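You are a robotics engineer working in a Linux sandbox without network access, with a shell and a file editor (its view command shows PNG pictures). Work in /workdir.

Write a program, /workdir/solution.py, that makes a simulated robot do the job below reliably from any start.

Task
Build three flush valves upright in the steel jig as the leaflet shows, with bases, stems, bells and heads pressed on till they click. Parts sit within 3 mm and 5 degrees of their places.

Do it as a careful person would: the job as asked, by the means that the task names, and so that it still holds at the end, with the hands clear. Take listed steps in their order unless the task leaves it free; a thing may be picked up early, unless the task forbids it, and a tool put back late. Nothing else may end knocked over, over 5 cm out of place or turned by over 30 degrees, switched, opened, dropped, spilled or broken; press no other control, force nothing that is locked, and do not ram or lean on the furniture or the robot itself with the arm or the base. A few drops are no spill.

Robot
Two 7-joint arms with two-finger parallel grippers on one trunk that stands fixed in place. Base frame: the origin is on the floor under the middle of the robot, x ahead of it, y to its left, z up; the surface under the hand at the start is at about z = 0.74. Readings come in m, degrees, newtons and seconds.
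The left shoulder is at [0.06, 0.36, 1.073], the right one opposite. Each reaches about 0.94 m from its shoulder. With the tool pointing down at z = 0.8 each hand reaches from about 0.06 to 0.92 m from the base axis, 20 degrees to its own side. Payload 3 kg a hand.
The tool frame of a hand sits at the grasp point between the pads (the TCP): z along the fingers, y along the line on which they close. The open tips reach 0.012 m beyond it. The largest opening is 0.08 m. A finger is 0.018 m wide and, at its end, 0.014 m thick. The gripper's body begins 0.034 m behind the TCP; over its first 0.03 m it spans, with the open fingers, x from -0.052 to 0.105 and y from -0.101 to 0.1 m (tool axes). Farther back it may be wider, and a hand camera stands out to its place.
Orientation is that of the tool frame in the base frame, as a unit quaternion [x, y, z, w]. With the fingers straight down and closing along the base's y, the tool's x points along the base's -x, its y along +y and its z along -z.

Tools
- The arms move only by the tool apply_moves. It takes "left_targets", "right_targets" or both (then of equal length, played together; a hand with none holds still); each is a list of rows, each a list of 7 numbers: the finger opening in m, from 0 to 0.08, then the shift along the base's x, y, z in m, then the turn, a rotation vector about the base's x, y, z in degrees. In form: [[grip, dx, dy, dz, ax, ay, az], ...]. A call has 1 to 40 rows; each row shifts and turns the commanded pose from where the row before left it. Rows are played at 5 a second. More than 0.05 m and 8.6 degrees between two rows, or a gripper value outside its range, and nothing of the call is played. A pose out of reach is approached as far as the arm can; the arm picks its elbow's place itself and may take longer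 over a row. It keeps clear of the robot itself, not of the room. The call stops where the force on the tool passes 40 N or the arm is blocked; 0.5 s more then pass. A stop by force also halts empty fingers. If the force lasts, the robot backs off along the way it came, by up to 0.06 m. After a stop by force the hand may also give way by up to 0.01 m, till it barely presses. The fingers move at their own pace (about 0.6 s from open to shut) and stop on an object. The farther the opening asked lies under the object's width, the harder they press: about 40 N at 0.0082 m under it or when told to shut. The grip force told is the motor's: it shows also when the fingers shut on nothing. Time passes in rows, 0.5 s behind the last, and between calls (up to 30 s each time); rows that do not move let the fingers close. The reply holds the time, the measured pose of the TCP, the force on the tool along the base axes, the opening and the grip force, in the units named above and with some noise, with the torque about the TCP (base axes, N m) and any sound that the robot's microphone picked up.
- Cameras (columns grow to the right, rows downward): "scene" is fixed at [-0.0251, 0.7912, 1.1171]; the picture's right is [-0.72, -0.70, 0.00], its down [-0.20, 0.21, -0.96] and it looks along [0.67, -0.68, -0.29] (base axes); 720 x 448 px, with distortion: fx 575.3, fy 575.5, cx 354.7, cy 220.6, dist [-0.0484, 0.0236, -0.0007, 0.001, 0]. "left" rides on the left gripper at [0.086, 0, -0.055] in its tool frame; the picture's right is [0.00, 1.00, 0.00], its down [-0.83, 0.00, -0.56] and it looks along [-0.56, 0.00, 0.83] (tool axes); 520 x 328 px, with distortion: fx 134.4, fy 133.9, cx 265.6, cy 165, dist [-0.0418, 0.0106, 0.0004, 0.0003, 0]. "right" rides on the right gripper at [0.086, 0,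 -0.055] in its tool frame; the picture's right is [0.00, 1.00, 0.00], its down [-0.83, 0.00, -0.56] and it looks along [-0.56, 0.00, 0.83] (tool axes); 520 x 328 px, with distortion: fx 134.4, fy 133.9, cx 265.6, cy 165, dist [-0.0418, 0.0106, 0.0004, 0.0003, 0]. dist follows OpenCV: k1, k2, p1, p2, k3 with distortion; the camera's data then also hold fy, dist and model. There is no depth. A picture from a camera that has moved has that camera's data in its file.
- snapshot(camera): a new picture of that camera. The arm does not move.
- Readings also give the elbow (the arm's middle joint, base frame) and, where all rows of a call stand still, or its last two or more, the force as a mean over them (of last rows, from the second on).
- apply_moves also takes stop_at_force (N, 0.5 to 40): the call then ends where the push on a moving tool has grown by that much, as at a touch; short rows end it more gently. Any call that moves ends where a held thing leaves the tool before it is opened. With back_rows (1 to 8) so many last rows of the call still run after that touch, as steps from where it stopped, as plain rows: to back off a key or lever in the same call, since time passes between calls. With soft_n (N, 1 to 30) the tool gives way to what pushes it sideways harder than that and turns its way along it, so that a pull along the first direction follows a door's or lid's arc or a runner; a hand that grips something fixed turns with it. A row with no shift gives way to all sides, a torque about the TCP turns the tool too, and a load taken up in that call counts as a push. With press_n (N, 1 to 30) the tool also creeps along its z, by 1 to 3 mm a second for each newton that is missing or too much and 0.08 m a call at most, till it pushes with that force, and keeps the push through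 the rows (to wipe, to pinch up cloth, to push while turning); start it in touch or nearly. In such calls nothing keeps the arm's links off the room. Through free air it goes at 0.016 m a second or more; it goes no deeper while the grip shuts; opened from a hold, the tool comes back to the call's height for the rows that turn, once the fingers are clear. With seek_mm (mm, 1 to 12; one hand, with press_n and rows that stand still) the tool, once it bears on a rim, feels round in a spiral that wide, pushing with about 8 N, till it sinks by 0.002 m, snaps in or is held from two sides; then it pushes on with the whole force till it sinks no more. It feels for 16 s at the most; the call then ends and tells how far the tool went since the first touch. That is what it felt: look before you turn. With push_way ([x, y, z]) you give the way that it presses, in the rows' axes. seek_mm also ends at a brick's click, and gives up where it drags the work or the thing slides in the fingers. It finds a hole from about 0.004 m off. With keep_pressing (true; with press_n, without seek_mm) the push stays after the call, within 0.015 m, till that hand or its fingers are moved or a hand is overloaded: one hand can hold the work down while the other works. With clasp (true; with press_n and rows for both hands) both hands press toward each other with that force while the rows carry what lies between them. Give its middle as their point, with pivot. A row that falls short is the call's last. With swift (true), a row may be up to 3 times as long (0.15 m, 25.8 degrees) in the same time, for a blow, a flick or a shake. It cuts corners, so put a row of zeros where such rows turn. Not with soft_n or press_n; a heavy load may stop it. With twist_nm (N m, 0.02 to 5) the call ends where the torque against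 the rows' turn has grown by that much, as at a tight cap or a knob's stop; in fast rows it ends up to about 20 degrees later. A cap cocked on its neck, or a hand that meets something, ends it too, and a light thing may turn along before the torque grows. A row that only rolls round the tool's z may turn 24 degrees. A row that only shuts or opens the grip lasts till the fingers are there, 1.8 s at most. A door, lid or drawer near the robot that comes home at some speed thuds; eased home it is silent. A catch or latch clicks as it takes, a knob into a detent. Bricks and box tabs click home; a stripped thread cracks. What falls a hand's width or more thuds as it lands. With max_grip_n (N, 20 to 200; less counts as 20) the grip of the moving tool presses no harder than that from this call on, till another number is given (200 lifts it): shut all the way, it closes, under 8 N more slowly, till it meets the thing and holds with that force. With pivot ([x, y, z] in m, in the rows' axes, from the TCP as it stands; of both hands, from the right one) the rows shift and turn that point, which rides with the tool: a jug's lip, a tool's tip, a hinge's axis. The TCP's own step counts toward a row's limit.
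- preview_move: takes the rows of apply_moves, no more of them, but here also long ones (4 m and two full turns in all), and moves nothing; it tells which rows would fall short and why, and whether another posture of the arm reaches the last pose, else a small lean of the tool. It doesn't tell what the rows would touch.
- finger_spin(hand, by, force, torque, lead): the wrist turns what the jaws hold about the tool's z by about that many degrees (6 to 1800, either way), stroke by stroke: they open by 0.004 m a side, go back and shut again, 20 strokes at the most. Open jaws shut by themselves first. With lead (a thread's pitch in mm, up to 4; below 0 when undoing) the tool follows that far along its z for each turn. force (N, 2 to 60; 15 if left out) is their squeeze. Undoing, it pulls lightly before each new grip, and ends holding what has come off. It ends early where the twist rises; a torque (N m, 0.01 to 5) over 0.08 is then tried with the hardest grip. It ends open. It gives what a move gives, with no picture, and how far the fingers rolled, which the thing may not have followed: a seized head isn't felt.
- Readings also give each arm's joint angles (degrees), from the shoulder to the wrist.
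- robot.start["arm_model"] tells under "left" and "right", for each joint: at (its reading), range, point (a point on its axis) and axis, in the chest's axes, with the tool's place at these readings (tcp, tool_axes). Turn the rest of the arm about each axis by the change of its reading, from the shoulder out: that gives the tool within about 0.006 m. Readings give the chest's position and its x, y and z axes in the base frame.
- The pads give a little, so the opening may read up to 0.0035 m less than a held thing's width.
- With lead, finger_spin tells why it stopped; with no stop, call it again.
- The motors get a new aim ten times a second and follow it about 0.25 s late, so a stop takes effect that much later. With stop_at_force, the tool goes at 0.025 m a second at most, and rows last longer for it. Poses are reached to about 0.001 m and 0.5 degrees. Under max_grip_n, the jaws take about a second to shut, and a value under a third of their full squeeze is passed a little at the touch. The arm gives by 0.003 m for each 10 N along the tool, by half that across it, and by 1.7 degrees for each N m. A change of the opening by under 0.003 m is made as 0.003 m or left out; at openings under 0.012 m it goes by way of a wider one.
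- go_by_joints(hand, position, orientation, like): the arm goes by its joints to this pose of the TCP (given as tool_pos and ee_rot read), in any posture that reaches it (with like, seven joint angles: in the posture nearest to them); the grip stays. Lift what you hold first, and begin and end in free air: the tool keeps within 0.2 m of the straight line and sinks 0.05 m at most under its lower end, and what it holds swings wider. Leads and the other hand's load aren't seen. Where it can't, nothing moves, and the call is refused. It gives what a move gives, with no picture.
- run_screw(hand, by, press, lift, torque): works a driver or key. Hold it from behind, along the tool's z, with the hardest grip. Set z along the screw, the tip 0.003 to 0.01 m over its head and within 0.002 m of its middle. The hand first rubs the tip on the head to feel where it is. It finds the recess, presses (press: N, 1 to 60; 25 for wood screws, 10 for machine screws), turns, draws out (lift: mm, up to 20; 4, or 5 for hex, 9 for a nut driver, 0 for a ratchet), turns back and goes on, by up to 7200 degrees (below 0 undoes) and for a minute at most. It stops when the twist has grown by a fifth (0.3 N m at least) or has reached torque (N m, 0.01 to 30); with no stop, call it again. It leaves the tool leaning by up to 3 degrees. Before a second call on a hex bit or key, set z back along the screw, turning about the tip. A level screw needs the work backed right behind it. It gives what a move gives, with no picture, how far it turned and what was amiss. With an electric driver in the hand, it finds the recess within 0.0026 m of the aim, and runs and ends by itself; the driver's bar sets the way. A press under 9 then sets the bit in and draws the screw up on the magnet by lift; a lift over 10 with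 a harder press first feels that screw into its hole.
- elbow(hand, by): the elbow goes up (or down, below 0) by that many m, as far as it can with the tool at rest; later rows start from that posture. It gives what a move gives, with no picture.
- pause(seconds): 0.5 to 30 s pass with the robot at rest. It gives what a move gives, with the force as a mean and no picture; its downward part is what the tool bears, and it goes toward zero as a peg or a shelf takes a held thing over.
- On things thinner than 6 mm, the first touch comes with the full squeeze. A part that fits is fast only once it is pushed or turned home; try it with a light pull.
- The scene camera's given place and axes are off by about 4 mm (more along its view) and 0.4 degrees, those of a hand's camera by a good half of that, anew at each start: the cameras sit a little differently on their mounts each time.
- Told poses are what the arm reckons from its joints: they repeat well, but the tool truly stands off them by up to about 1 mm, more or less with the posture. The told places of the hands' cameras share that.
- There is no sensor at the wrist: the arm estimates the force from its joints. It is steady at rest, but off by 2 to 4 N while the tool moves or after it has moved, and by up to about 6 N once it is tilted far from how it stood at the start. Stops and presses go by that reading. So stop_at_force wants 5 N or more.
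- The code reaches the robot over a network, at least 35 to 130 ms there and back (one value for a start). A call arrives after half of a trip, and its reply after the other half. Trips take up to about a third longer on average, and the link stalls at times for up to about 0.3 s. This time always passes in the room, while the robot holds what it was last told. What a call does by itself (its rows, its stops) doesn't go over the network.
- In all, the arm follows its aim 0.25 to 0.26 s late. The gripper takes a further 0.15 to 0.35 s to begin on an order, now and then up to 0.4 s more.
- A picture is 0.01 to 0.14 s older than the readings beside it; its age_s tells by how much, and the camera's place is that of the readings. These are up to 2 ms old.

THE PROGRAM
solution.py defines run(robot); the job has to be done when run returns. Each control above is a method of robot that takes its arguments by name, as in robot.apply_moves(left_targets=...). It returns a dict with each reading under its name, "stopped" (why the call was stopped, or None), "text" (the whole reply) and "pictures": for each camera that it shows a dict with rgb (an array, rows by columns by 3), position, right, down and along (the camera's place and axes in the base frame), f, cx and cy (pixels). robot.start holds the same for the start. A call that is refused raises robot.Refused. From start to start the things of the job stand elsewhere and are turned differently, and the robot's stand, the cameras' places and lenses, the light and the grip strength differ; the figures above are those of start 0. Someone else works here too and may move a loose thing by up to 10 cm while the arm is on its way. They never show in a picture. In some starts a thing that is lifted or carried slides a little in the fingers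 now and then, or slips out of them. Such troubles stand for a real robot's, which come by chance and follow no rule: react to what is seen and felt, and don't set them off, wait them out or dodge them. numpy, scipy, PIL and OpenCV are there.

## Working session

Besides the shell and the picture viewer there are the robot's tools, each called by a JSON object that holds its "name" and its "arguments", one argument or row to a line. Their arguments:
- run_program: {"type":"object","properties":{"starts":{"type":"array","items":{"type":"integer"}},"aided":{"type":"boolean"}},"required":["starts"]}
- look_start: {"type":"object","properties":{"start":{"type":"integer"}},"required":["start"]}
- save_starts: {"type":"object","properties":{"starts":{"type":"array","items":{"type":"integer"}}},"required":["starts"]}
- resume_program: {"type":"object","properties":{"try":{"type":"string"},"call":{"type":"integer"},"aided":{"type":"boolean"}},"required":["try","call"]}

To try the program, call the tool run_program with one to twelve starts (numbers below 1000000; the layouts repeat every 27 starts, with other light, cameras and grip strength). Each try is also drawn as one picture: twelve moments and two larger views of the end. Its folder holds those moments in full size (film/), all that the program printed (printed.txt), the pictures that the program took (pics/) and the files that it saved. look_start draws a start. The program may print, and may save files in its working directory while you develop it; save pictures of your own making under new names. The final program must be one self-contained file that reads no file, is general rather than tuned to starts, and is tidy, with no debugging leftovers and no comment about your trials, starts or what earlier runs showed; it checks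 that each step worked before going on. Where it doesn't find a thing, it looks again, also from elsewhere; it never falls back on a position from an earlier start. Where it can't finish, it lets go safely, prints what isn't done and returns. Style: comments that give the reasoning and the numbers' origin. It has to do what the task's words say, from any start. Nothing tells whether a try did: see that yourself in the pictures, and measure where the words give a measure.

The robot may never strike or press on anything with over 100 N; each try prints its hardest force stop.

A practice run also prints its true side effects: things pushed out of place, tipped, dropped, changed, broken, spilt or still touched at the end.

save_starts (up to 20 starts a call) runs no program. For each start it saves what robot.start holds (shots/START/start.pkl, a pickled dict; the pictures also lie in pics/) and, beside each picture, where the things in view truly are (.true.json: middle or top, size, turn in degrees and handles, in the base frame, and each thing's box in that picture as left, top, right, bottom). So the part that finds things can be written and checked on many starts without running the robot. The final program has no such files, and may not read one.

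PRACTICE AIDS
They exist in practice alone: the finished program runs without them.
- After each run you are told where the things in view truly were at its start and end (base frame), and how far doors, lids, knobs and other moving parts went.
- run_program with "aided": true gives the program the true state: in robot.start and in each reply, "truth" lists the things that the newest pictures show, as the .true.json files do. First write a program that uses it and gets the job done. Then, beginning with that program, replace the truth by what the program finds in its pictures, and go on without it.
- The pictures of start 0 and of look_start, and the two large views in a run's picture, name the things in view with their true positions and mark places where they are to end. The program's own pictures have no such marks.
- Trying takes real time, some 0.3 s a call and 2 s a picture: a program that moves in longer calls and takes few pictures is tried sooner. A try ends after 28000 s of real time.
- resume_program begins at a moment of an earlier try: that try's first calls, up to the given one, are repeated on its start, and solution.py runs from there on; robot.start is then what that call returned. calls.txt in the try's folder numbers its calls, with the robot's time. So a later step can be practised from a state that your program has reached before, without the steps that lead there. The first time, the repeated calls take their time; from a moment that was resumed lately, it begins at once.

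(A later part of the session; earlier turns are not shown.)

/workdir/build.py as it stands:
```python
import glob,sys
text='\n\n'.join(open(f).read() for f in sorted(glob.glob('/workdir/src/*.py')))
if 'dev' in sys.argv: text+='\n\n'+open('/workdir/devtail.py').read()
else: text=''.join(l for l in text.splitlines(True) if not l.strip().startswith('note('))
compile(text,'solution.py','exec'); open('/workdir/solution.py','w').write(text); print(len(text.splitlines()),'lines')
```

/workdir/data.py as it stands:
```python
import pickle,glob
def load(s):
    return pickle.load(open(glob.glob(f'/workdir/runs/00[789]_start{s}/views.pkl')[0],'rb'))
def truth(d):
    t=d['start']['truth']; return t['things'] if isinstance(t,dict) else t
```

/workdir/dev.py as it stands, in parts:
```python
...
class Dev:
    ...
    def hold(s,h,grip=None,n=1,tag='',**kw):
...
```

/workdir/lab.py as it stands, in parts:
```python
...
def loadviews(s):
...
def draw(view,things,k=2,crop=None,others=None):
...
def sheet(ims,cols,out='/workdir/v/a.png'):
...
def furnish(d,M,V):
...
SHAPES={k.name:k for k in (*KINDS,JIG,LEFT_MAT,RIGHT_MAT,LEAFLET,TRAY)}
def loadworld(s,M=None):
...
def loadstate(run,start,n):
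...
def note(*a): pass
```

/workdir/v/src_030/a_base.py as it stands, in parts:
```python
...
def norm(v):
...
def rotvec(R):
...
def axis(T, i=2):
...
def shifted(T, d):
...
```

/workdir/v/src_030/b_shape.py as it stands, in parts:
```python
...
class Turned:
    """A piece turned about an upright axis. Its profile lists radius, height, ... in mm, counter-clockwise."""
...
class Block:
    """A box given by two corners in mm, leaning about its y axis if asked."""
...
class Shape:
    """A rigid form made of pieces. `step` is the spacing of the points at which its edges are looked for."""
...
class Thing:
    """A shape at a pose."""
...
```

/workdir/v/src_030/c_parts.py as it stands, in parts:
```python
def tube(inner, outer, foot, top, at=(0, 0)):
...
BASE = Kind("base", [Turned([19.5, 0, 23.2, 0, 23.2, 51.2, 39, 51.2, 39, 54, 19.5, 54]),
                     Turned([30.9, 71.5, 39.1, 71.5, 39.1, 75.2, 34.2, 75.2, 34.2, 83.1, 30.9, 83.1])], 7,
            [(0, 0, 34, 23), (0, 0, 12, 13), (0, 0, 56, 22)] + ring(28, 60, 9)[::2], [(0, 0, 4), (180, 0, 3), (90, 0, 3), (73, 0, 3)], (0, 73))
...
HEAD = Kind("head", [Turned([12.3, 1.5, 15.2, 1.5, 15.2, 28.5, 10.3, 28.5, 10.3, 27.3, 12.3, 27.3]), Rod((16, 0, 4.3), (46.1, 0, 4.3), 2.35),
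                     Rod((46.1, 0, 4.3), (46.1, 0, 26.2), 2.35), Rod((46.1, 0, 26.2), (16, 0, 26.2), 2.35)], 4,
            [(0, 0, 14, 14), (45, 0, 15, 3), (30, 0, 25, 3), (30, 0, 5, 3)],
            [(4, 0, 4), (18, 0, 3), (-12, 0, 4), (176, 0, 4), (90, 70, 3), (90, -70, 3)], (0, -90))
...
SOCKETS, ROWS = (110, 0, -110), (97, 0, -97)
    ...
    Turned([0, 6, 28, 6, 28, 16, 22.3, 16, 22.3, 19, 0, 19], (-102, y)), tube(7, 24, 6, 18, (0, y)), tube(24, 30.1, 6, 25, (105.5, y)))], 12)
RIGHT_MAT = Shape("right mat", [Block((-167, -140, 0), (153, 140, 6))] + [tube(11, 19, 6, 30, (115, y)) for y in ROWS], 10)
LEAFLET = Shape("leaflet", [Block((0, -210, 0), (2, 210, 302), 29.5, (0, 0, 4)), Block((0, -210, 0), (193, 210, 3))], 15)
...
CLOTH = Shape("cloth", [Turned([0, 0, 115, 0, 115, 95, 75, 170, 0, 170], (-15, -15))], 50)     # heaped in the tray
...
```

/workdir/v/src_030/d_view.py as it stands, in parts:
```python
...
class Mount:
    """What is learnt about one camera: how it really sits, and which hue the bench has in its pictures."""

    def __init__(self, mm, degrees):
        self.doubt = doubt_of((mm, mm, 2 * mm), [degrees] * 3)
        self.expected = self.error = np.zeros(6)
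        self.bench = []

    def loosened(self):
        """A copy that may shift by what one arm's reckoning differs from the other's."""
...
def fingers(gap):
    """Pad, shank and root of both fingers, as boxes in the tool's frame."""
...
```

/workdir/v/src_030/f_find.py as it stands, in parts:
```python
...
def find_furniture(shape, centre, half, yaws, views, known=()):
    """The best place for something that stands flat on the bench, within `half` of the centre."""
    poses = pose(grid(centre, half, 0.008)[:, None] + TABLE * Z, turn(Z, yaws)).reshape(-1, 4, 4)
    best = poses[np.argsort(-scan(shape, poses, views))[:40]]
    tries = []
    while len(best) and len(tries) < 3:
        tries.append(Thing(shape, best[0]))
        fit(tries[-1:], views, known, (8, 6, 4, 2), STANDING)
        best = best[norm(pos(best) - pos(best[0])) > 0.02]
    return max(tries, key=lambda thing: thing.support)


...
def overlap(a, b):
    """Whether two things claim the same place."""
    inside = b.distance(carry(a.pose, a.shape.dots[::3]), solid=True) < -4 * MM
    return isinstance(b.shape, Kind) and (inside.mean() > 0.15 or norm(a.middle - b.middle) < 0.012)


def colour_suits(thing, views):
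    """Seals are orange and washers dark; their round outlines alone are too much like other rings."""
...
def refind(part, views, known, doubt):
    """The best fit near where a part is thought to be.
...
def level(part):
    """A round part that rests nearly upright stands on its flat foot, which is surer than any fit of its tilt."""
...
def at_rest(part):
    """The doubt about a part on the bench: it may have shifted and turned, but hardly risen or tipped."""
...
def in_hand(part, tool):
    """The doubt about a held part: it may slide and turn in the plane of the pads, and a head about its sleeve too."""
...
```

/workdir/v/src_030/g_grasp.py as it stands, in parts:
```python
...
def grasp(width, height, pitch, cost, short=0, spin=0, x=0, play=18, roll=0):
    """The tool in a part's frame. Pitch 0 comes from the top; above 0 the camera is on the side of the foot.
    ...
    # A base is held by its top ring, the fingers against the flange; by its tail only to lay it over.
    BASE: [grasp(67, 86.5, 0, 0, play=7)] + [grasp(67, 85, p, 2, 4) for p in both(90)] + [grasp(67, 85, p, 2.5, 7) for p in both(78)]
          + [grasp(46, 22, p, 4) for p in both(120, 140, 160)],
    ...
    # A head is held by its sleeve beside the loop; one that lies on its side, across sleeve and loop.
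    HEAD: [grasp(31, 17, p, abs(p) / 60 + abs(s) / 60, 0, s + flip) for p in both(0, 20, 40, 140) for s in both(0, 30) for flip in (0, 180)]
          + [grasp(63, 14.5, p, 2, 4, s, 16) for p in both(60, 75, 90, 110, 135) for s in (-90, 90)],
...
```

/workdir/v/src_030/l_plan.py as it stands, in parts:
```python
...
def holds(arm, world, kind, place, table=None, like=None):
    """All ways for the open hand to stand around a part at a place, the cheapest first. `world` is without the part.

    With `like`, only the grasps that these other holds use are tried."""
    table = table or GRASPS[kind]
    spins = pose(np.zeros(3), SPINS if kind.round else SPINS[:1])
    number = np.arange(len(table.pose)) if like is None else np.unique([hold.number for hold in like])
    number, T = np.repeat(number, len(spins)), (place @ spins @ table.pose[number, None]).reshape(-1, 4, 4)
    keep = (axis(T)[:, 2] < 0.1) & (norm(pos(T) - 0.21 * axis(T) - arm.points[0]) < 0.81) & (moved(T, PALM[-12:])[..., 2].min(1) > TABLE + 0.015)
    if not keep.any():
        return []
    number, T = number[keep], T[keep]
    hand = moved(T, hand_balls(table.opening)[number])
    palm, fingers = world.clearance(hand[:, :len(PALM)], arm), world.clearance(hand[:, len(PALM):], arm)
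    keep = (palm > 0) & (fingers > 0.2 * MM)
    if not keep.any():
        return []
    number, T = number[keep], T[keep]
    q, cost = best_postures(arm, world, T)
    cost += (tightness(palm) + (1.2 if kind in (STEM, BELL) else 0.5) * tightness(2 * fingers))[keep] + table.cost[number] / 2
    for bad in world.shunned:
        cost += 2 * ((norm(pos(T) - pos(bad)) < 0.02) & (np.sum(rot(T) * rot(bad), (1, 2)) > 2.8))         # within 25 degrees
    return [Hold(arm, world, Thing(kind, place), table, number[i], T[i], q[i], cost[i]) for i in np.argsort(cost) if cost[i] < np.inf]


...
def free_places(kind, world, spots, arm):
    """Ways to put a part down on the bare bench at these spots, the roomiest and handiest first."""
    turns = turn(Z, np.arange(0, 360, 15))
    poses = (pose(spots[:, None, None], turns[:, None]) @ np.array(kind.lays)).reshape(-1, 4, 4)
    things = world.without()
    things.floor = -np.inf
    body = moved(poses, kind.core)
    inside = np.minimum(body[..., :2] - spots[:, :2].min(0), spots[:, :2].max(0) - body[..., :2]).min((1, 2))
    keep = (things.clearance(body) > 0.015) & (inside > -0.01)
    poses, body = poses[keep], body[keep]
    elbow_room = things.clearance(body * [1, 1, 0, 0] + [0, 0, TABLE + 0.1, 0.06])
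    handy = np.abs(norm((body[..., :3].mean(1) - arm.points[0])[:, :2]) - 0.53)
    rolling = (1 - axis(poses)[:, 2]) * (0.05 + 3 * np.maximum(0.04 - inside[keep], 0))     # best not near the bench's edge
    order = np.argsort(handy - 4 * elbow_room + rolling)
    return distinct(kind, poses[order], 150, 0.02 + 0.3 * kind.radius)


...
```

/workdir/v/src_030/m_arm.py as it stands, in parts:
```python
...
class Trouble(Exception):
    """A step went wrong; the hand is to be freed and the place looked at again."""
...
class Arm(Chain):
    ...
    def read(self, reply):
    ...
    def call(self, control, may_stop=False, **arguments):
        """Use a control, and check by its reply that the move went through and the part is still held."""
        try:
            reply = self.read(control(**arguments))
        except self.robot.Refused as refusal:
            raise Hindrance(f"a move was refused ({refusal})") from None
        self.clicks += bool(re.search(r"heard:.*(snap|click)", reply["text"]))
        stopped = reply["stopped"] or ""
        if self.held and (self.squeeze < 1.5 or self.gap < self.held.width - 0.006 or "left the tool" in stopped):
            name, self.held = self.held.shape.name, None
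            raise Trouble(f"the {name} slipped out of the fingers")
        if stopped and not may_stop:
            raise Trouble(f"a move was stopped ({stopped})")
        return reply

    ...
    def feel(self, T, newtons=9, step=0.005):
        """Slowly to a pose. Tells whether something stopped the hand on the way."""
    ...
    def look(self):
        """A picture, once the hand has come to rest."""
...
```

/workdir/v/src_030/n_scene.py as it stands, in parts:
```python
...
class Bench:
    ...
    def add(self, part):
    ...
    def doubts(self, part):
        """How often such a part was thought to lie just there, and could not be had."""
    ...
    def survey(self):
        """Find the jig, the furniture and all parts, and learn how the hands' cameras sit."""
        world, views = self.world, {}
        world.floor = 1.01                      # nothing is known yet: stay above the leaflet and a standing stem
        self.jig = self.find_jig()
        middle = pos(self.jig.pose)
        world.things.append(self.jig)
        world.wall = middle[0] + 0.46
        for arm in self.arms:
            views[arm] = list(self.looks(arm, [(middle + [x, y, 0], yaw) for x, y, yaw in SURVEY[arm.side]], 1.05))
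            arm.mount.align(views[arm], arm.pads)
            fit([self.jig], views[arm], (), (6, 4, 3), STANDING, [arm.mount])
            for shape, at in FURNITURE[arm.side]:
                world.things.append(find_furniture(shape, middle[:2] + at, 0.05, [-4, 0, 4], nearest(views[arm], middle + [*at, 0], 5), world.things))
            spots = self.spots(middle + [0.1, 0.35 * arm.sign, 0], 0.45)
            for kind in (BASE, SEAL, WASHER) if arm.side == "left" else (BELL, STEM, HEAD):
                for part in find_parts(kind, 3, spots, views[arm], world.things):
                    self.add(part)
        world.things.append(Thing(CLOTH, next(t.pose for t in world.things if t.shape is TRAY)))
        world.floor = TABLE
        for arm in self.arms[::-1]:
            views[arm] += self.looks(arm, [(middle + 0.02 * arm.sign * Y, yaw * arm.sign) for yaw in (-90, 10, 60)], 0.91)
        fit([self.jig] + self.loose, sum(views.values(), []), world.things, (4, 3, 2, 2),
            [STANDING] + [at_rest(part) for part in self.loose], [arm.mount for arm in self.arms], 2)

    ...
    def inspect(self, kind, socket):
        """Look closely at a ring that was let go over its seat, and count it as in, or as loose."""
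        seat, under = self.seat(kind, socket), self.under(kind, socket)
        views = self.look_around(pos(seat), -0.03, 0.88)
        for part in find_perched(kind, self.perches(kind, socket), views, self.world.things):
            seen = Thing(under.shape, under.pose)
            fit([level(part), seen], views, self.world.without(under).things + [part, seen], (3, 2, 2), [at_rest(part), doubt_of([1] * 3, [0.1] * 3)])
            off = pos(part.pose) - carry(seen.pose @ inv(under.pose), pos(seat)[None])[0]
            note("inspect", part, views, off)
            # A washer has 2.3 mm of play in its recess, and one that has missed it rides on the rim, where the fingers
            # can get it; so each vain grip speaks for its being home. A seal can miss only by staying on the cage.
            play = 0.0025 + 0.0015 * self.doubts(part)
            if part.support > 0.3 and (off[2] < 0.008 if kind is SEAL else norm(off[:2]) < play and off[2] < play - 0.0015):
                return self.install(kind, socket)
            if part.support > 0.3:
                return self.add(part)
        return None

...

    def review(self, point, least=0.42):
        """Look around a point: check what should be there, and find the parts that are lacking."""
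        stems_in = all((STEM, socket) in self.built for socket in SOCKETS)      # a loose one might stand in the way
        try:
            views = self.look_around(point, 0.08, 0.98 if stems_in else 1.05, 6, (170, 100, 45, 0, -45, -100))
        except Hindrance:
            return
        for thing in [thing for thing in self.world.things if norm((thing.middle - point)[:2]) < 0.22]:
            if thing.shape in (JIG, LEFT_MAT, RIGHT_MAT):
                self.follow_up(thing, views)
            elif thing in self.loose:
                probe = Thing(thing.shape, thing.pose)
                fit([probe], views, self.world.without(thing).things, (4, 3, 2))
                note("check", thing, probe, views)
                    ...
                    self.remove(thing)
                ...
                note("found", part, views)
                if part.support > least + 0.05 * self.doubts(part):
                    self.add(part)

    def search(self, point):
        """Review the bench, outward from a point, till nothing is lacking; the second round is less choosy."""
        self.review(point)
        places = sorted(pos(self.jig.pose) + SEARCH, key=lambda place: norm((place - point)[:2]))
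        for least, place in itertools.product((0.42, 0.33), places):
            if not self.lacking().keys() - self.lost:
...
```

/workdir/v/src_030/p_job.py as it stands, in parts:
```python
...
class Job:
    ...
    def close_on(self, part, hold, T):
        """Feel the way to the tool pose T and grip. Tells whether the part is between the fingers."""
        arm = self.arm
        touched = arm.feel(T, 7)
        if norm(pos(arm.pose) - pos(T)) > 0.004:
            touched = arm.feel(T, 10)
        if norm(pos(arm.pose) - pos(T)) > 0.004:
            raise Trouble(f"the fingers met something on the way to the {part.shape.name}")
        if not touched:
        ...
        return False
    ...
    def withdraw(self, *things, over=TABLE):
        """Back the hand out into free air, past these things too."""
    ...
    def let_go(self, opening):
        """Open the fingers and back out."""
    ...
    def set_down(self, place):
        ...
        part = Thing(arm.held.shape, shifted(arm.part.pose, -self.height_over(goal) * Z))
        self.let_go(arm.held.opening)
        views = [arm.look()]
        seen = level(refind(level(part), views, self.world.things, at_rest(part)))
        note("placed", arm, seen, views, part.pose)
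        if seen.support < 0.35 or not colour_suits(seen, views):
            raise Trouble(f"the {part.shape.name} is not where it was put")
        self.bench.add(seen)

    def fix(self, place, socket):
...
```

View /workdir/v/a.png

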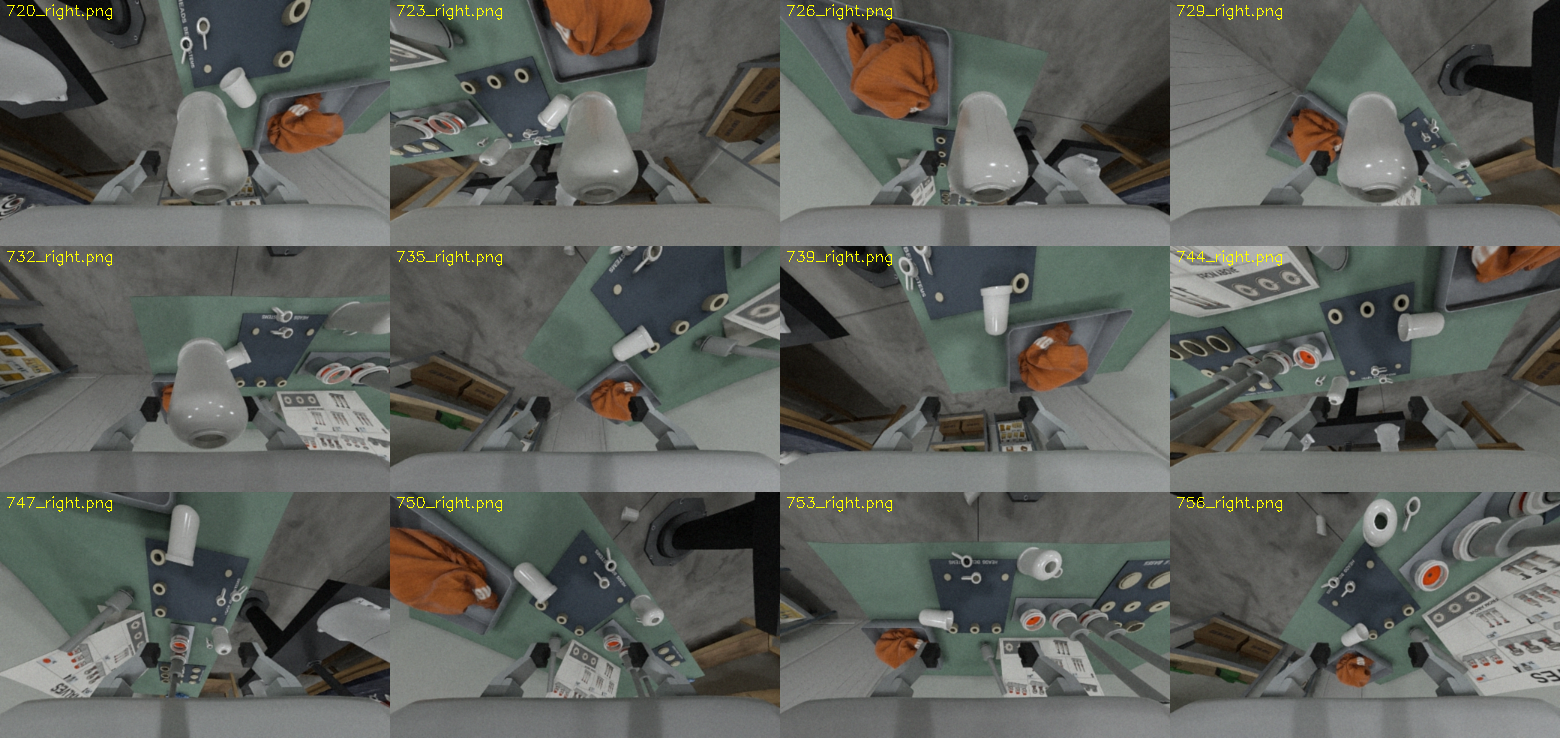

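```bash
cd /workdir && cat > solution.py <<'E'
import numpy as np
def run(robot):
    S={'p':np.array(robot.start['right_tool_pos'])}
    def bell():
        t=robot.snapshot(camera='right'); t=t['truth']; t=t['things'] if isinstance(t,dict) else t
        b=[x for x in t if 'bell' in x['name']]
        x=min(b,key=lambda x:np.linalg.norm(np.subtract(x['centre'],[.56,-.57,.82])))
        return np.array(x['centre'])
    def mv(rows,**k):
        r=robot.apply_moves(right_targets=[[float(v) for v in row] for row in rows],**k); S['p']=np.array(r['right_tool_pos']); return r
    Z=[0]*6
    def shed():
        mv([[.08,0,0,.005,0,0,0]]); out=[]
        for i in range(12):
            robot.pause(seconds=10); b=bell(); out.append(int(round(b[2]*1e3)))
            if b[2]<.8005: break
        mv([[.08,0,0,.005,0,0,0]]*4); print('   shed',out,bell()[2])
    mv([[.08]+Z]*2); shed()
    for h,g in ((.0935,.047),(.0935,.064),(.088,.047)):
        out=[]
        for k in range(10):
            b=bell()
            if b[2]>.803 or b[2]<.795: print('odd',b); return
            d=np.r_[b[:2],.74+h]-S['p']
            mv([[.08,*(d/3),0,0,(2.5 if h==.0935 and g==.047 or h==.088 else -2.5)/3]]*3)
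            r=mv([[g]+Z]*4); gap=r['right_finger_gap']; f=r['right_finger_force']
            mv([[g,0,0,.004,0,0,0]]*2); mv([[g,0,0,-.002,0,0,0]]*7,stop_at_force=8)
            mv([[.08]+Z]*3); b=bell(); off=np.linalg.norm(b[:2]-S['p'][:2])
            out.append('%.1f/%d%s'%(gap*1e3,f,'*'*int(off>.0045)))
            if off>.0045: shed()
        print(h,g,*out)
E
```

```text
(no output)
```

{"name": "resume_program", "arguments": {
  "try": "030_start131",
  "call": 642,
  "aided": true
}}

```text
start 131: the program ran to its end; ended at 1149 s after 224 calls; force stops 0; side effects: none; picture: runs/033_start131/film.png
truly, at the start (base frame, m): outlet washer middle [0.617, 0.377, 0.759], turned -90.0 degrees; disc seal middle [0.719, 0.377, 0.76], turned -90.0 degrees; outlet washer middle [0.617, 0.28, 0.759], turned -90.0 degrees; disc seal middle [0.719, 0.28, 0.76], turned -90.0 degrees; outlet washer middle [0.617, 0.183, 0.759], turned -90.0 degrees; disc seal middle [0.719, 0.183, 0.76], turned -90.0 degrees; outlet base middle [0.825, 0.377, 0.787], turned -90.0 degrees; overflow stem middle [0.831, -0.263, 0.866], turned -90.0 degrees; valve bell middle [0.719, -0.263, 0.805], turned -90.0 degrees; lifting head middle [0.598, -0.104, 0.754], turned -58.0 degrees; outlet base middle [0.825, 0.28, 0.787], turned -65.0 degrees; overflow stem middle [0.98, -0.279, 0.848], turned 92.0 degrees; valve bell middle [0.719, -0.36, 0.805], turned -50.0 degrees; lifting head middle [0.609, -0.366, 0.76], turned -90.0 degrees; outlet base middle [0.825, 0.183, 0.787], turned -40.0 degrees; overflow stem middle [0.875, -0.514, 0.763], turned -60.0 degrees
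truly, at the end (base frame, m): disc seal middle [0.741, 0.069, 0.812], turned -100.0 degrees; disc seal middle [0.739, -0.149, 0.812], turned -90.0 degrees; disc seal middle [0.74, -0.041, 0.812], turned -131.0 degrees; outlet base middle [0.74, -0.151, 0.797], turned -99.0 degrees; overflow stem middle [0.741, 0.069, 0.928], turned -90.0 degrees; valve bell middle [0.561, -0.18, 0.799], turned -55.0 degrees; lifting head middle [0.598, -0.104, 0.754], turned -58.0 degrees; outlet base middle [0.74, -0.04, 0.797], turned -100.0 degrees; overflow stem middle [0.98, -0.279, 0.848], turned 92.0 degrees; valve bell middle [0.56, -0.564, 0.799], turned -64.0 degrees; lifting head middle [0.609, -0.366, 0.76], turned -90.0 degrees; outlet base middle [0.741, 0.07, 0.797], turned -100.0 degrees; overflow stem middle [0.74, -0.041, 0.928], turned -78.0 degrees; valve bell middle [0.703, -0.526, 0.779], turned -87.0 degrees; lifting head middle [0.552, -0.391, 0.76], turned -118.0 degrees; bell and stem board middle [0.715, -0.36, 0.756], turned -90.0 degrees
   shed [804, 804, 804, 804, 799] 0.799
0.0935 0.047 67.0/41 67.0/41 66.5/41 66.0/42 65.8/42 66.3/41 66.5/41 67.0/42 67.0/41 67.0/41
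0.0935 0.064 67.0/20 67.0/20 66.5/16 66.0/20 66.0/17 66.3/20 66.8/21 67.0/16 67.0/20 67.0/21
0.088 0.047 67.3/41 67.0/41 66.8/41 66.3/42 66.0/41 66.3/42 66.8/42 67.0/42 67.3/42 67.3/41
```

```bash
cd /workdir && cat > ed.py <<'E'
def sub(f,old,new,n=1):
    f='/workdir/src/'+f; s=open(f).read()
    assert s.count(old)==n,(f,s.count(old),old[:60]); open(f,'w').write(s.replace(old,new))
E
python - <<'E'
from ed import sub
sub('c_parts.py','''RIGHT_MAT = Shape("right mat", [Block((-167, -140, 0), (153, 140, 6))] + [tube(11, 19, 6, 30, (115, y)) for y in ROWS], 10)''',
'''RIGHT_MAT = Shape("right mat", [Block((-167, -140, 0), (153, 140, 6))] + [piece for y in ROWS for piece in (
    Turned([0, 6, 10.5, 6, 10.5, 14, 0, 14], (-113, y + 9)), tube(11.2, 19.4, 6, 33.3, (109, y)))], 10)''')
sub('n_scene.py','norm(off[:2]) < play and off[2] < play - 0.0015)','max(norm(off[:2]), off[2]) < play)')
# ghosts
sub('f_find.py','norm(a.middle - b.middle) < 0.012)','norm(a.middle - b.middle) < 0.7 * min(a.shape.high[1], b.shape.high[1]))')
sub('d_view.py','''    """What is learnt about one camera: how it really sits, and which hue the bench has in its pictures."""''',
'''    """What is learnt about one camera: how it really sits, which hue the bench has in its pictures, and how much
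    support a true part gets in them."""''')
sub('d_view.py','self.bench = []','self.bench, self.clarity = [], 0.6')
sub('n_scene.py','''                    self.add(part)
        world.things.append(Thing(CLOTH''','''                    self.add(part)
            arm.mount.clarity = np.median([0.6] + [part.support for part in self.loose[-9:]])
        world.things.append(Thing(CLOTH''')
sub('n_scene.py','def review(self, point, least=0.42):','def review(self, point, least=0.7):')
sub('n_scene.py','if part.support > least + 0.05 * self.doubts(part):','if part.support > least * views[0].mount.clarity + 0.05 * self.doubts(part):')
sub('n_scene.py','itertools.product((0.42, 0.33), places)','itertools.product((0.7, 0.5), places)')
# shunning, grasps
sub('l_plan.py','''    for bad in world.shunned:
        cost += 2 * ((norm(pos(T) - pos(bad)) < 0.02) & (np.sum(rot(T) * rot(bad), (1, 2)) > 2.8))         # within 25 degrees
''','''    failures = sum((norm(pos(T) - pos(bad)) < 0.02) & (np.sum(rot(T) * rot(bad), (1, 2)) > 2.8) for bad in world.shunned)     # within 25 degrees
    cost += np.where(failures < 2, 2 * failures, np.inf)
''')
sub('g_grasp.py','''    HEAD: [grasp(31, 17, p, abs(p) / 60 + abs(s) / 60, 0, s + flip) for p in both(0, 20, 40, 140) for s in both(0, 30) for flip in (0, 180)]''',
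'''    HEAD: [grasp(31, h, p, abs(p) / 60 + abs(s) / 60 + (h - 17) / 6, 0, s + flip)
           for h in (17, 22) for p in both(0, 20, 40, 140) for s in both(0, 30) for flip in (0, 180)]''')
sub('g_grasp.py','grasp(67, 86.5, 0, 0, play=7)','grasp(67, 86.5, 0, 0)')
sub('l_plan.py','''    rolling = (1 - axis(poses)[:, 2]) * (0.05 + 3 * np.maximum(0.04 - inside[keep], 0))     # best not near the bench's edge
    order = np.argsort(handy - 4 * elbow_room + rolling)''','''    lying = 1 - axis(poses)[:, 2]
    risk = 0.05 * lying + (2 + 2 * lying) * np.maximum(0.05 - inside[keep], 0)         # of rolling or toppling off the bench
    order = np.argsort(handy - 4 * elbow_room + risk)''')
sub('m_arm.py','''        if stopped and not may_stop:''','''        if stopped and not may_stop and "left the tool" not in stopped:''')
# base: land on the flange with narrowed fingers
sub('p_job.py','''        arm = self.arm
        touched = arm.feel(T, 7)
''','''        arm = self.arm
        if part.shape is BASE and hold.width > 0.06:            # the tips are to land on a flange just 5 mm wider than the ring
            arm.feel(shifted(T, 0.004 * axis(part.pose)), 7)
            arm.fingers(hold.width + 0.005)
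        touched = arm.feel(T, 7)
''')
sub('p_job.py','''        self.let_go(arm.held.opening)
        views = [arm.look()]
        seen = level(refind(level(part), views, self.world.things, at_rest(part)))
        note("placed", arm, seen, views, part.pose)
        if seen.support < 0.35 or not colour_suits(seen, views):
            raise Trouble(f"the {part.shape.name} is not where it was put")
        self.bench.add(seen)
''','''        held, release = arm.held, arm.pose
        self.let_go(held.opening)
        for _ in range(5):
            views = [arm.look()]
            seen = level(refind(level(part), views, self.world.things, at_rest(part)))
            note("placed", arm, seen, views, part.pose)
            if self.clings(held, views, seen.support):          # hung just over the bench, it is drawn off by its own weight
                arm.feel(shifted(release, 0.004 * Z))
                arm.call(arm.robot.pause, seconds=30)
                self.withdraw(part)
            elif seen.support > 0.35 and colour_suits(seen, views):
                return self.bench.add(seen)
            else:
                break
        raise Trouble(f"the {part.shape.name} is not where it was put")

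    def clings(self, held, views, rival):
        """Whether a part that was let go shows on one of the open fingers, and more clearly than where it was put."""
        arm = self.arm
        parts = [Thing(held.shape, shifted(arm.pose @ held.pose, side * (arm.gap - held.width) / 2 * axis(arm.pose, 1))) for side in (-1, 1)]
        return any(refind(part, views, self.world.things, in_hand(part, arm.pose)).support > max(0.4, rival + 0.15) for part in parts)
''')
E
export OMP_NUM_THREADS=1 OPENBLAS_NUM_THREADS=1; python - <<'E'
from lab import *
import re,glob
for f in sorted(glob.glob('/workdir/runs/030_*/log.txt')):
    st=int(f.split('start')[1].split('/')[0]); L=open(f).read().split('\n')
    for i,l in enumerate(L):
        m=re.search(r'placed #(\d+) (\w+) sup ([\d.]+)',l)
        if not m: continue
        s=loadstate(30,st,int(m[1])); p=loadstate(30,st,int(m[1])-1)
        side=[k for k,a in p.arms.items() if a['held']][0]; a=s.arms[side]; h=p.arms[side]
        out=[]
        for sd in(-1,1):
            part=Thing(SHAPES[m[2]],shifted(a['pose']@h['held'][1],sd*(a['gap']-h['gap'])/2*axis(a['pose'],1)))
            out.append(round(refind(part,s.views,s.world,in_hand(part,a['pose'])).support,2))
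        print(st,m[1],m[2],m[3],out)
E
```

```text
121 76 stem 0.42 [np.float64(0.05), np.float64(0.23)]
131 64 stem 0.55 [np.float64(0.14), np.float64(0.16)]
131 76 bell 0.67 [np.float64(0.2), np.float64(0.11)]
131 86 bell 0.17 [np.float64(0.15), np.float64(0.64)]
132 69 stem 0.67 [np.float64(0.08), np.float64(0.27)]
```

```bash
cd /workdir && cat t27.py; cat t12.py; python build.py dev && python names.py
```

```text
from lab import *
for st in map(int,sys.argv[1:]):
    t0=time.time(); d,M,V,sc=loadviews(st); _,ref=loadworld(st); s=SimpleNamespace(truth=alltruth(d))
    first=[View(d['start']['pictures'][h],M[h],.08) for h in('left','right')]+[sc]
    j0=find_furniture(JIG,(.64,-.04),.2,[0],first)
    J,K,R,L=furnish(d,M,V); out=[]
    for side,views,kinds in(('l',L,(BASE,SEAL,WASHER)),('r',R,(BELL,STEM,HEAD))):
        sp=grid(J+[.1,.35 if side=='l' else -.35,0],.45,.007); x,y,_=(sp-J).T; sp=sp[(x>-.24)&(x<.46)&(abs(y)<.8)]
        for kind in kinds:
            f=find_parts(kind,3,sp,views,K); K+=f
            dd=[min(apart(kind,t.pose,r.pose) for r in ref if r.shape is kind)*1e3 for t in f]
            out.append('%s %d %.2f%s'%(kind.name[:3],len(f),min(t.support for t in f),' OFF%d'%max(dd) if max(dd)>5 else ''))
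    print(st,'jig0 %.2f/%d'%(j0.support,norm(pos(j0.pose)-J)*1e3),'F',' '.join('%.2f'%t.support for t in K[:5]),'|',' '.join(out),'%ds'%(time.time()-t0),flush=True)
from lab import *
st=pickle.load(open('shots/0/start.pkl','rb'))
class A(Chain):
    def bounds(s): return np.array([0,5.,0]),.1
arms={}
for h in ('left','right'):
    t=time.time(); arms[h]=A(st['arm_model'][h],np.array(st['chest position'])); arms[h].side=h; arms[h].home=np.radians([0,-20,0,120,0,50,0])
SEAT={WASHER:58,BASE:15.5,SEAL:70,STEM:69,BELL:91,HEAD:279.5}; LIFT={WASHER:7,SEAL:35}
def desc(p):
    T=GRASPS[p.part.shape].pose[p.pick.number]; return '%s%.1f(h%d,%d%s)'%(p.pick.arm.side[0],p.cost,T[2,3]*1e3,-np.sign(T[2,0]+1e-9)*angle(-Z,axis(T)),'E'*int(abs(T[2,1])>.5))
def mkworld(s):
    J,K=loadworld(s); w=World(); w.things+=K+[Thing(CLOTH,K[4].pose)]; w.wall=J[0]+.46; w.arms=list(arms.values())
    spots=grid(J,(.45,.8),.03); x,y,_=(spots-J).T; return J,K,w,spots[(x>-.185)&(x<.405)&(abs(y)<.745)]
if __name__=='__main__':
  kinds=[k for k in KINDS if k.name in sys.argv] or KINDS
  for s in [int(a) for a in sys.argv[1:] if a.isdigit()]:
    J,K,w,spots=mkworld(s); print('==',s,end=' ')
    loose=[k for k in K if isinstance(k.shape,Kind)]
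    for kind in KINDS:
        t0=time.time()
        if kind in kinds: print('|',kind.name,end=' ')
        for y in (SOCKETS[::-1] if kind in (WASHER,BASE,SEAL) else SOCKETS):
            seat=K[0].pose@pose(np.array([0,y,SEAT[kind]])*MM,turn(Z,-90)); goal=shifted(seat,LIFT.get(kind,0)*MM*Z); parts=[k for k in loose if k.shape is kind]; part=parts[0]
            for _ in range(6*(kind in kinds)):
                m,arr=Planner(w,loose,spots).towards(parts,goal)
                if not m: print('NONE',end=' '); break
                if arr: print(desc(m),end=' '); part=m.part; break
                print('[%s %s ->%s]'%(m.part.shape.name,desc(m),np.round((m.place.part.middle-J)[:2],2)),end=' '); m.part.pose=m.place.part.pose
            loose.remove(part); part.pose=seat
        if kind in kinds: print('%ds'%(time.time()-t0),end=' ',flush=True)
    print()
2125 lines
undefined set()
unused {'face'}
```

```bash
cd /workdir && export OMP_NUM_THREADS=1 OPENBLAS_NUM_THREADS=1; (python t27.py 0 2 4 6 8 10 12 14 16 18 20 22 24 26 > v/o1.txt 2>&1 &) ; python t27.py 1 3 5 7 9 11 13 15 17 19 21 23 25 > v/o2.txt 2>&1; sleep 45; cat v/o1.txt v/o2.txt | sort -n
```

```text
0 jig0 0.50/4 F 0.68 0.42 0.63 0.59 0.44 | bas 3 0.68 sea 3 0.81 was 3 0.69 bel 3 0.74 ste 3 0.66 hea 3 0.76 31s
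1 jig0 0.45/1 F 0.71 0.41 0.70 0.68 0.42 | bas 3 0.69 sea 3 0.86 was 3 0.66 bel 3 0.75 ste 3 0.59 hea 3 0.77 34s
2 jig0 0.53/0 F 0.64 0.33 0.64 0.61 0.40 | bas 3 0.62 sea 3 0.85 was 3 0.57 bel 3 0.77 ste 3 0.45 hea 3 0.75 35s
3 jig0 0.60/2 F 0.72 0.42 0.73 0.67 0.42 | bas 3 0.72 sea 3 0.86 was 3 0.72 bel 3 0.80 ste 3 0.57 hea 3 0.79 34s
4 jig0 0.50/5 F 0.69 0.45 0.63 0.73 0.36 | bas 3 0.75 sea 3 0.89 was 3 0.71 bel 3 0.75 ste 3 0.60 hea 3 0.74 29s
5 jig0 0.53/2 F 0.68 0.43 0.55 0.71 0.37 | bas 3 0.68 sea 3 0.90 was 3 0.70 bel 3 0.72 ste 3 0.51 hea 3 0.73 34s
6 jig0 0.49/1 F 0.71 0.45 0.33 0.70 0.35 | bas 3 0.74 sea 3 0.89 was 3 0.75 bel 3 0.76 ste 3 0.59 hea 3 0.74 38s
7 jig0 0.58/2 F 0.72 0.46 0.63 0.73 0.40 | bas 3 0.73 sea 3 0.89 was 3 0.73 bel 3 0.75 ste 3 0.63 hea 3 0.77 34s
8 jig0 0.59/1 F 0.70 0.46 0.53 0.66 0.40 | bas 3 0.73 sea 3 0.88 was 3 0.72 bel 3 0.80 ste 3 0.56 hea 3 0.80 37s
9 jig0 0.61/2 F 0.74 0.41 0.60 0.71 0.44 | bas 3 0.72 sea 3 0.90 was 3 0.74 bel 3 0.78 ste 3 0.61 hea 3 0.78 35s
10 jig0 0.45/1 F 0.76 0.45 0.71 0.73 0.43 | bas 3 0.72 sea 3 0.84 was 3 0.72 bel 3 0.80 ste 3 0.64 OFF7 hea 3 0.80 32s
11 jig0 0.40/5 F 0.70 0.46 0.65 0.66 0.42 | bas 3 0.74 sea 3 0.88 was 3 0.71 bel 3 0.79 ste 3 0.57 hea 3 0.74 36s
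12 jig0 0.47/1 F 0.69 0.43 0.62 0.68 0.42 | bas 3 0.68 sea 3 0.81 was 3 0.66 bel 3 0.73 ste 3 0.55 hea 3 0.69 35s
13 jig0 0.36/4 F 0.63 0.32 0.68 0.63 0.43 | bas 3 0.52 OFF5 sea 3 0.81 was 3 0.47 OFF5 bel 3 0.81 ste 3 0.67 hea 3 0.78 35s
14 jig0 0.43/10 F 0.65 0.37 0.66 0.67 0.37 | bas 3 0.68 sea 3 0.88 was 3 0.72 bel 3 0.78 ste 3 0.52 hea 3 0.69 36s
15 jig0 0.53/2 F 0.68 0.42 0.57 0.68 0.32 | bas 3 0.69 sea 3 0.88 was 3 0.70 bel 3 0.72 ste 3 0.41 OFF5 hea 3 0.70 35s
16 jig0 0.39/4 F 0.73 0.44 0.57 0.70 0.42 | bas 3 0.74 sea 3 0.86 was 3 0.71 bel 3 0.79 ste 3 0.64 hea 3 0.81 29s
17 jig0 0.56/6 F 0.73 0.40 0.51 0.67 0.43 | bas 3 0.69 sea 3 0.78 was 3 0.63 bel 3 0.78 ste 3 0.68 hea 3 0.82 28s
18 jig0 0.47/1 F 0.66 0.42 0.54 0.65 0.38 | bas 3 0.68 sea 3 0.85 was 3 0.67 bel 3 0.76 ste 3 0.57 hea 3 0.73 30s
19 jig0 0.47/1 F 0.70 0.40 0.71 0.69 0.41 | bas 3 0.62 sea 3 0.88 was 3 0.65 bel 3 0.79 ste 3 0.66 hea 3 0.74 28s
20 jig0 0.49/2 F 0.67 0.42 0.64 0.64 0.39 | bas 3 0.69 sea 3 0.80 was 3 0.62 bel 3 0.76 ste 3 0.62 hea 3 0.80 27s
21 jig0 0.55/2 F 0.72 0.46 0.49 0.69 0.38 | bas 3 0.75 sea 3 0.88 was 3 0.74 bel 3 0.80 ste 3 0.50 hea 3 0.77 31s
22 jig0 0.39/4 F 0.67 0.41 0.53 0.65 0.38 | bas 3 0.68 sea 3 0.79 was 3 0.63 bel 3 0.78 ste 3 0.60 hea 3 0.77 30s
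23 jig0 0.47/3 F 0.70 0.41 0.58 0.68 0.38 | bas 3 0.71 sea 3 0.89 was 3 0.73 bel 3 0.77 ste 3 0.54 hea 3 0.76 30s
24 jig0 0.68/3 F 0.66 0.38 0.59 0.64 0.41 | bas 3 0.64 sea 3 0.79 was 3 0.63 bel 3 0.74 ste 3 0.66 hea 3 0.76 26s
25 jig0 0.42/0 F 0.62 0.39 0.63 0.69 0.37 | bas 3 0.66 sea 3 0.85 was 3 0.64 bel 3 0.77 ste 3 0.47 hea 3 0.68 30s
26 jig0 0.50/0 F 0.74 0.46 0.67 0.69 0.41 | bas 3 0.61 sea 3 0.89 was 3 0.71 bel 3 0.79 ste 3 0.52 OFF5 hea 3 0.78 31s
```

```bash
cd /workdir && export OMP_NUM_THREADS=1 OPENBLAS_NUM_THREADS=1; python - <<'E'
from ed import sub
sub('n_scene.py','least=0.7)','least=0.65)'); sub('n_scene.py','product((0.7, 0.5), places)','product((0.65, 0.47), places)')
from lab import *
d,M,V,sc=loadviews(6); J,K,R,L=furnish(d,M,V)
print((pos(K[2].pose)-J)*1e3,np.degrees(rotvec(rot(K[2].pose))))
for st in range(27):
    J2,ref=loadworld(st); print(st,np.round((pos(ref[2].pose)-J2)[:2]*1e3),round(np.degrees(rotvec(rot(ref[2].pose)))[2],1),np.round((pos(ref[1].pose)-J2)[:2]*1e3),end=' | ')
sheet([draw(V[i],[K[2]],1.5) for i in (1,4,11,12)],2)
E
```

```text
[ -11.1473 -327.054    -0.0002] [ 0.      0.     -0.7469]
0 [ -11. -332.] 0.7 [-23. 319.] | 1 [ -18. -322.] -0.0 [-15. 319.] | 2 [ -19. -319.] -0.0 [-16. 319.] | 3 [ -19. -320.] -0.1 [-15. 320.] | 4 [ -19. -321.] 0.1 [-15. 322.] | 5 [ -17. -325.] -0.7 [-15. 320.] | 6 [ -17. -328.] -0.6 [-22. 328.] | 7 [ -18. -322.] 0.1 [-23. 319.] | 8 [ -17. -319.] 0.2 [-23. 319.] | 9 [ -23. -325.] -0.7 [-15. 328.] | 10 [ -19. -321.] 0.0 [-17. 322.] | 11 [ -18. -319.] -0.1 [-22. 321.] | 12 [  -2. -334.] 1.2 [-19. 320.] | 13 [ -18. -321.] -0.1 [-23. 319.] | 14 [ -20. -321.] -0.1 [-23. 320.] | 15 [ -19. -321.] 0.1 [-24. 319.] | 16 [ -18. -322.] 0.0 [-22. 319.] | 17 [ -18. -320.] 0.1 [-13. 328.] | 18 [ -19. -319.] 0.1 [-15.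 320.] | 19 [ -19. -320.] 0.1 [-21. 319.] | 20 [ -16. -320.] 0.1 [-20. 320.] | 21 [ -18. -320.] -0.0 [-15. 320.] | 22 [ -18. -322.] -0.1 [-22. 319.] | 23 [ -19. -319.] -0.1 [-15. 320.] | 24 [ -19. -324.] 0.2 [-23. 319.] | 25 [ -18. -321.] -0.2 [-21. 319.] | 26 [ -18. -319.] 0.2 [ -6. 327.] | 
```

View /workdir/v/a.png

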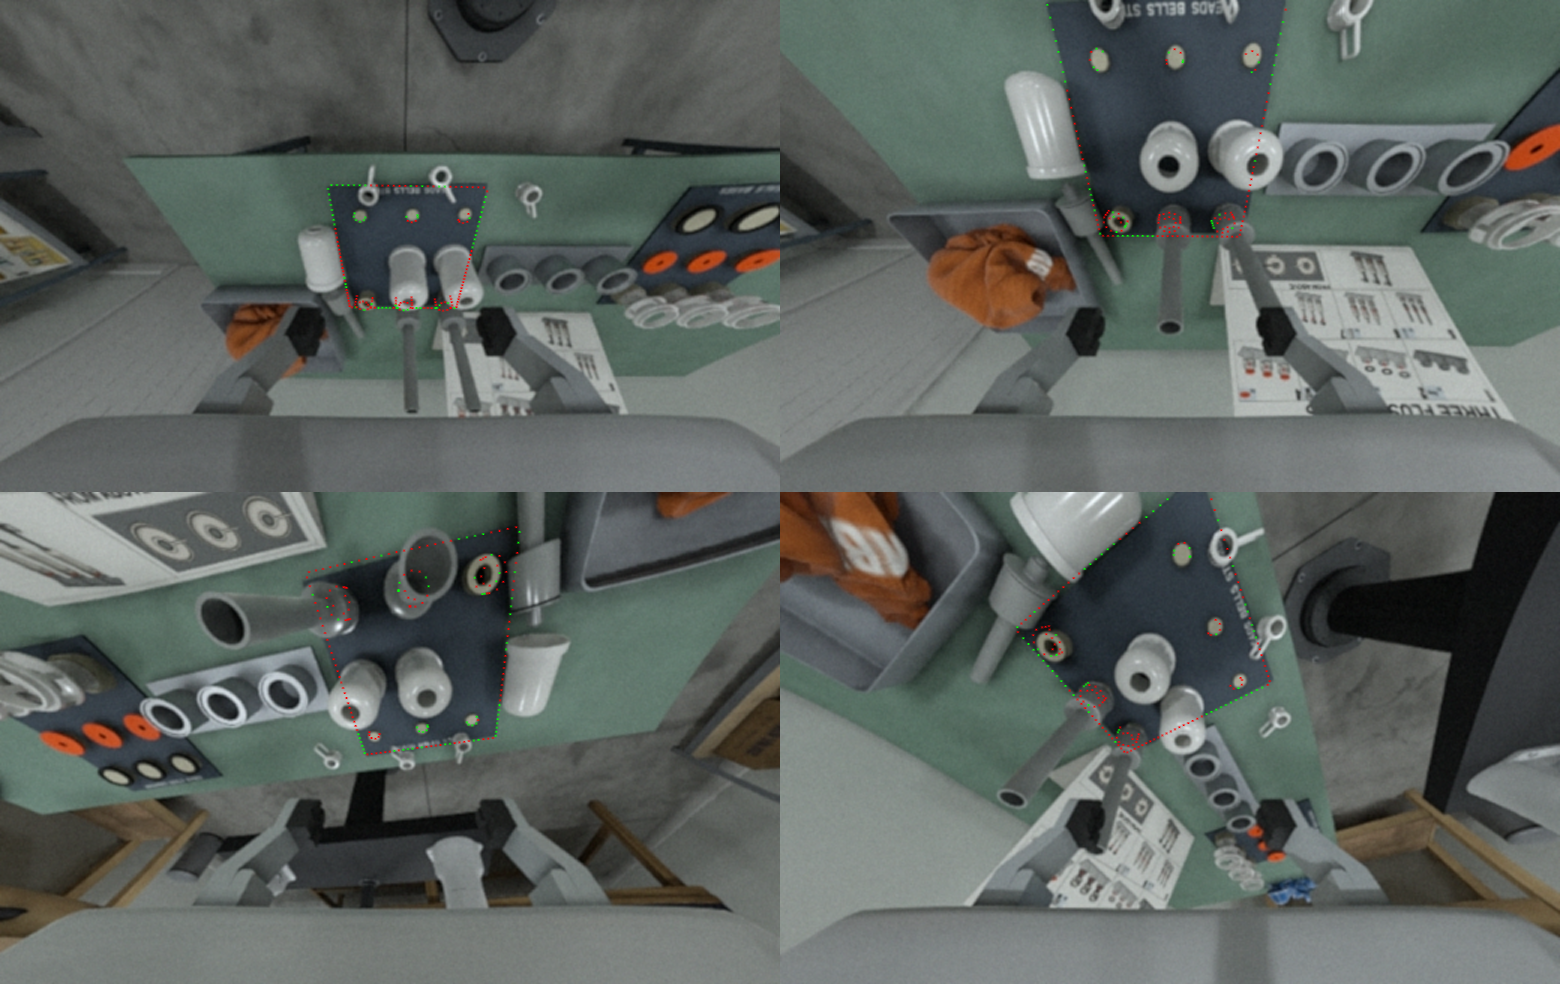

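```bash
cd /workdir && export OMP_NUM_THREADS=1 OPENBLAS_NUM_THREADS=1; python - <<'E'
from ed import sub
sub('f_find.py','''len(tries) < 3:''','''len(tries) < 6:''')
sub('f_find.py','''pos(best[0])) > 0.02]''','''pos(best[0])) > 0.009]''')
E
cat > t36.py <<'E'
from lab import *
for st in map(int,sys.argv[1:]):
    t0=time.time(); d,M,V,sc=loadviews(st); J,K,R,L=furnish(d,M,V); _,ref=loadworld(st)
    parts=[t for t in ref if isinstance(t.shape,Kind)]; out=[]
    for t,vs in((K[1],L),(K[2],R),(K[3],R),(K[4],R)):
        out.append('%s %.1f %.2f'%(np.round((pos(t.pose)-J)[:2]*1e3),np.degrees(rotvec(rot(t.pose)))[2],t.support))
    print(st,*out,sep=' | ',flush=True)
E
(python t36.py 0 2 4 6 8 10 12 14 16 18 20 22 24 26 > v/o1.txt 2>&1 &) ; python t36.py 1 3 5 7 9 11 13 15 17 19 21 23 25 > v/o2.txt 2>&1; sleep 15; cat v/o1.txt v/o2.txt | sort -n
```

```text
0 | [-21. 319.] 0.2 0.42 | [  -9. -332.] 0.6 0.63 | [164.   0.] 0.2 0.59 | [ 223. -659.] -0.3 0.44
1 | [-21. 320.] -0.3 0.41 | [ -18. -321.] -0.0 0.70 | [163.  -0.] -0.1 0.68 | [ 222. -660.] -0.5 0.42
2 | [-22. 319.] 0.0 0.33 | [ -18. -320.] -0.0 0.64 | [163.   1.] 0.0 0.61 | [ 223. -660.] 0.1 0.40
3 | [-20. 320.] 0.0 0.42 | [ -18. -320.] -0.0 0.73 | [164.  -0.] 0.1 0.67 | [ 223. -658.] -0.1 0.42
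4 | [-20. 321.] 3.2 0.45 | [ -19. -321.] -0.0 0.63 | [168.  -9.] 2.2 0.73 | [ 223. -661.] -0.1 0.36
5 | [-21. 320.] -0.2 0.43 | [ -16. -324.] -0.3 0.55 | [161.   1.] -0.6 0.71 | [ 221. -662.] -0.1 0.37
6 | [-23. 329.] 1.6 0.45 | [ -14. -323.] 1.2 0.50 | [168. -17.] -1.1 0.70 | [ 237. -655.] 1.9 0.37
7 | [-21. 320.] 0.1 0.46 | [ -19. -321.] 0.2 0.63 | [165.   6.] -0.2 0.73 | [ 226. -662.] 0.1 0.42
8 | [-20. 319.] -0.0 0.46 | [ -18. -320.] 0.1 0.53 | [163.   0.] 0.1 0.66 | [ 224. -661.] 0.0 0.40
9 | [-15. 327.] -0.9 0.41 | [ -22. -324.] -0.7 0.60 | [162.  13.] -0.7 0.71 | [ 222. -658.] 0.1 0.44
10 | [-21. 322.] 4.5 0.45 | [ -19. -320.] 0.0 0.71 | [163.   1.] -0.1 0.73 | [ 257. -648.] -3.2 0.50
11 | [-21. 321.] 3.2 0.46 | [ -18. -320.] -0.2 0.65 | [164.   0.] -0.1 0.66 | [ 223. -658.] -0.3 0.42
12 | [-23. 319.] 0.7 0.43 | [  -6. -335.] 1.1 0.62 | [170.  -9.] -0.9 0.68 | [ 221. -660.] 0.2 0.42
13 | [-22. 320.] -0.2 0.32 | [ -19. -319.] -0.1 0.68 | [165.  19.] -0.0 0.63 | [ 222. -661.] -0.3 0.43
14 | [-15. 320.] -0.3 0.37 | [ -19. -320.] -0.1 0.66 | [163.  20.] -2.4 0.67 | [ 222. -660.] -0.4 0.37
15 | [-21. 320.] -0.2 0.42 | [ -18. -320.] 0.2 0.57 | [164.   0.] -0.0 0.68 | [ 224. -661.] -0.2 0.32
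16 | [-21. 319.] -0.2 0.44 | [ -18. -321.] -0.1 0.57 | [171.  -7.] -3.6 0.70 | [ 223. -661.] -0.1 0.42
17 | [-17. 327.] 3.3 0.40 | [ -18. -320.] 0.1 0.51 | [164.   0.] 0.2 0.67 | [ 221. -660.] -0.6 0.43
18 | [-21. 319.] 0.1 0.42 | [ -18. -320.] 0.0 0.54 | [164.   1.] 0.1 0.65 | [ 223. -659.] -0.6 0.38
19 | [-21. 320.] 0.1 0.40 | [ -18. -320.] 0.0 0.71 | [167.  30.] 1.0 0.69 | [ 223. -660.] -0.9 0.41
20 | [-21. 319.] 0.0 0.41 | [ -17. -321.] -0.2 0.64 | [164.   0.] 0.0 0.63 | [ 222. -661.] -0.5 0.39
21 | [-20. 320.] -0.0 0.46 | [ -18. -320.] 0.0 0.49 | [163.   0.] 0.1 0.69 | [ 224. -660.] -0.3 0.38
22 | [-23. 320.] -0.3 0.41 | [ -18. -320.] -0.2 0.53 | [165.   8.] 1.9 0.65 | [ 224. -660.] -0.1 0.38
23 | [-15. 319.] -0.1 0.41 | [ -19. -319.] -0.1 0.58 | [169.  12.] 0.3 0.68 | [ 218. -656.] 0.1 0.38
24 | [-22. 320.] -0.1 0.38 | [ -19. -321.] 0.1 0.59 | [170.   7.] 2.9 0.64 | [ 223. -659.] -0.2 0.40
25 | [-22. 320.] 0.1 0.39 | [ -18. -320.] -0.1 0.63 | [163.  -0.] 0.1 0.69 | [ 224. -659.] 0.0 0.37
26 | [-11. 327.] -0.6 0.46 | [ -18. -320.] -0.0 0.67 | [163.   0.] 0.0 0.69 | [ 219. -657.] 0.1 0.41
```

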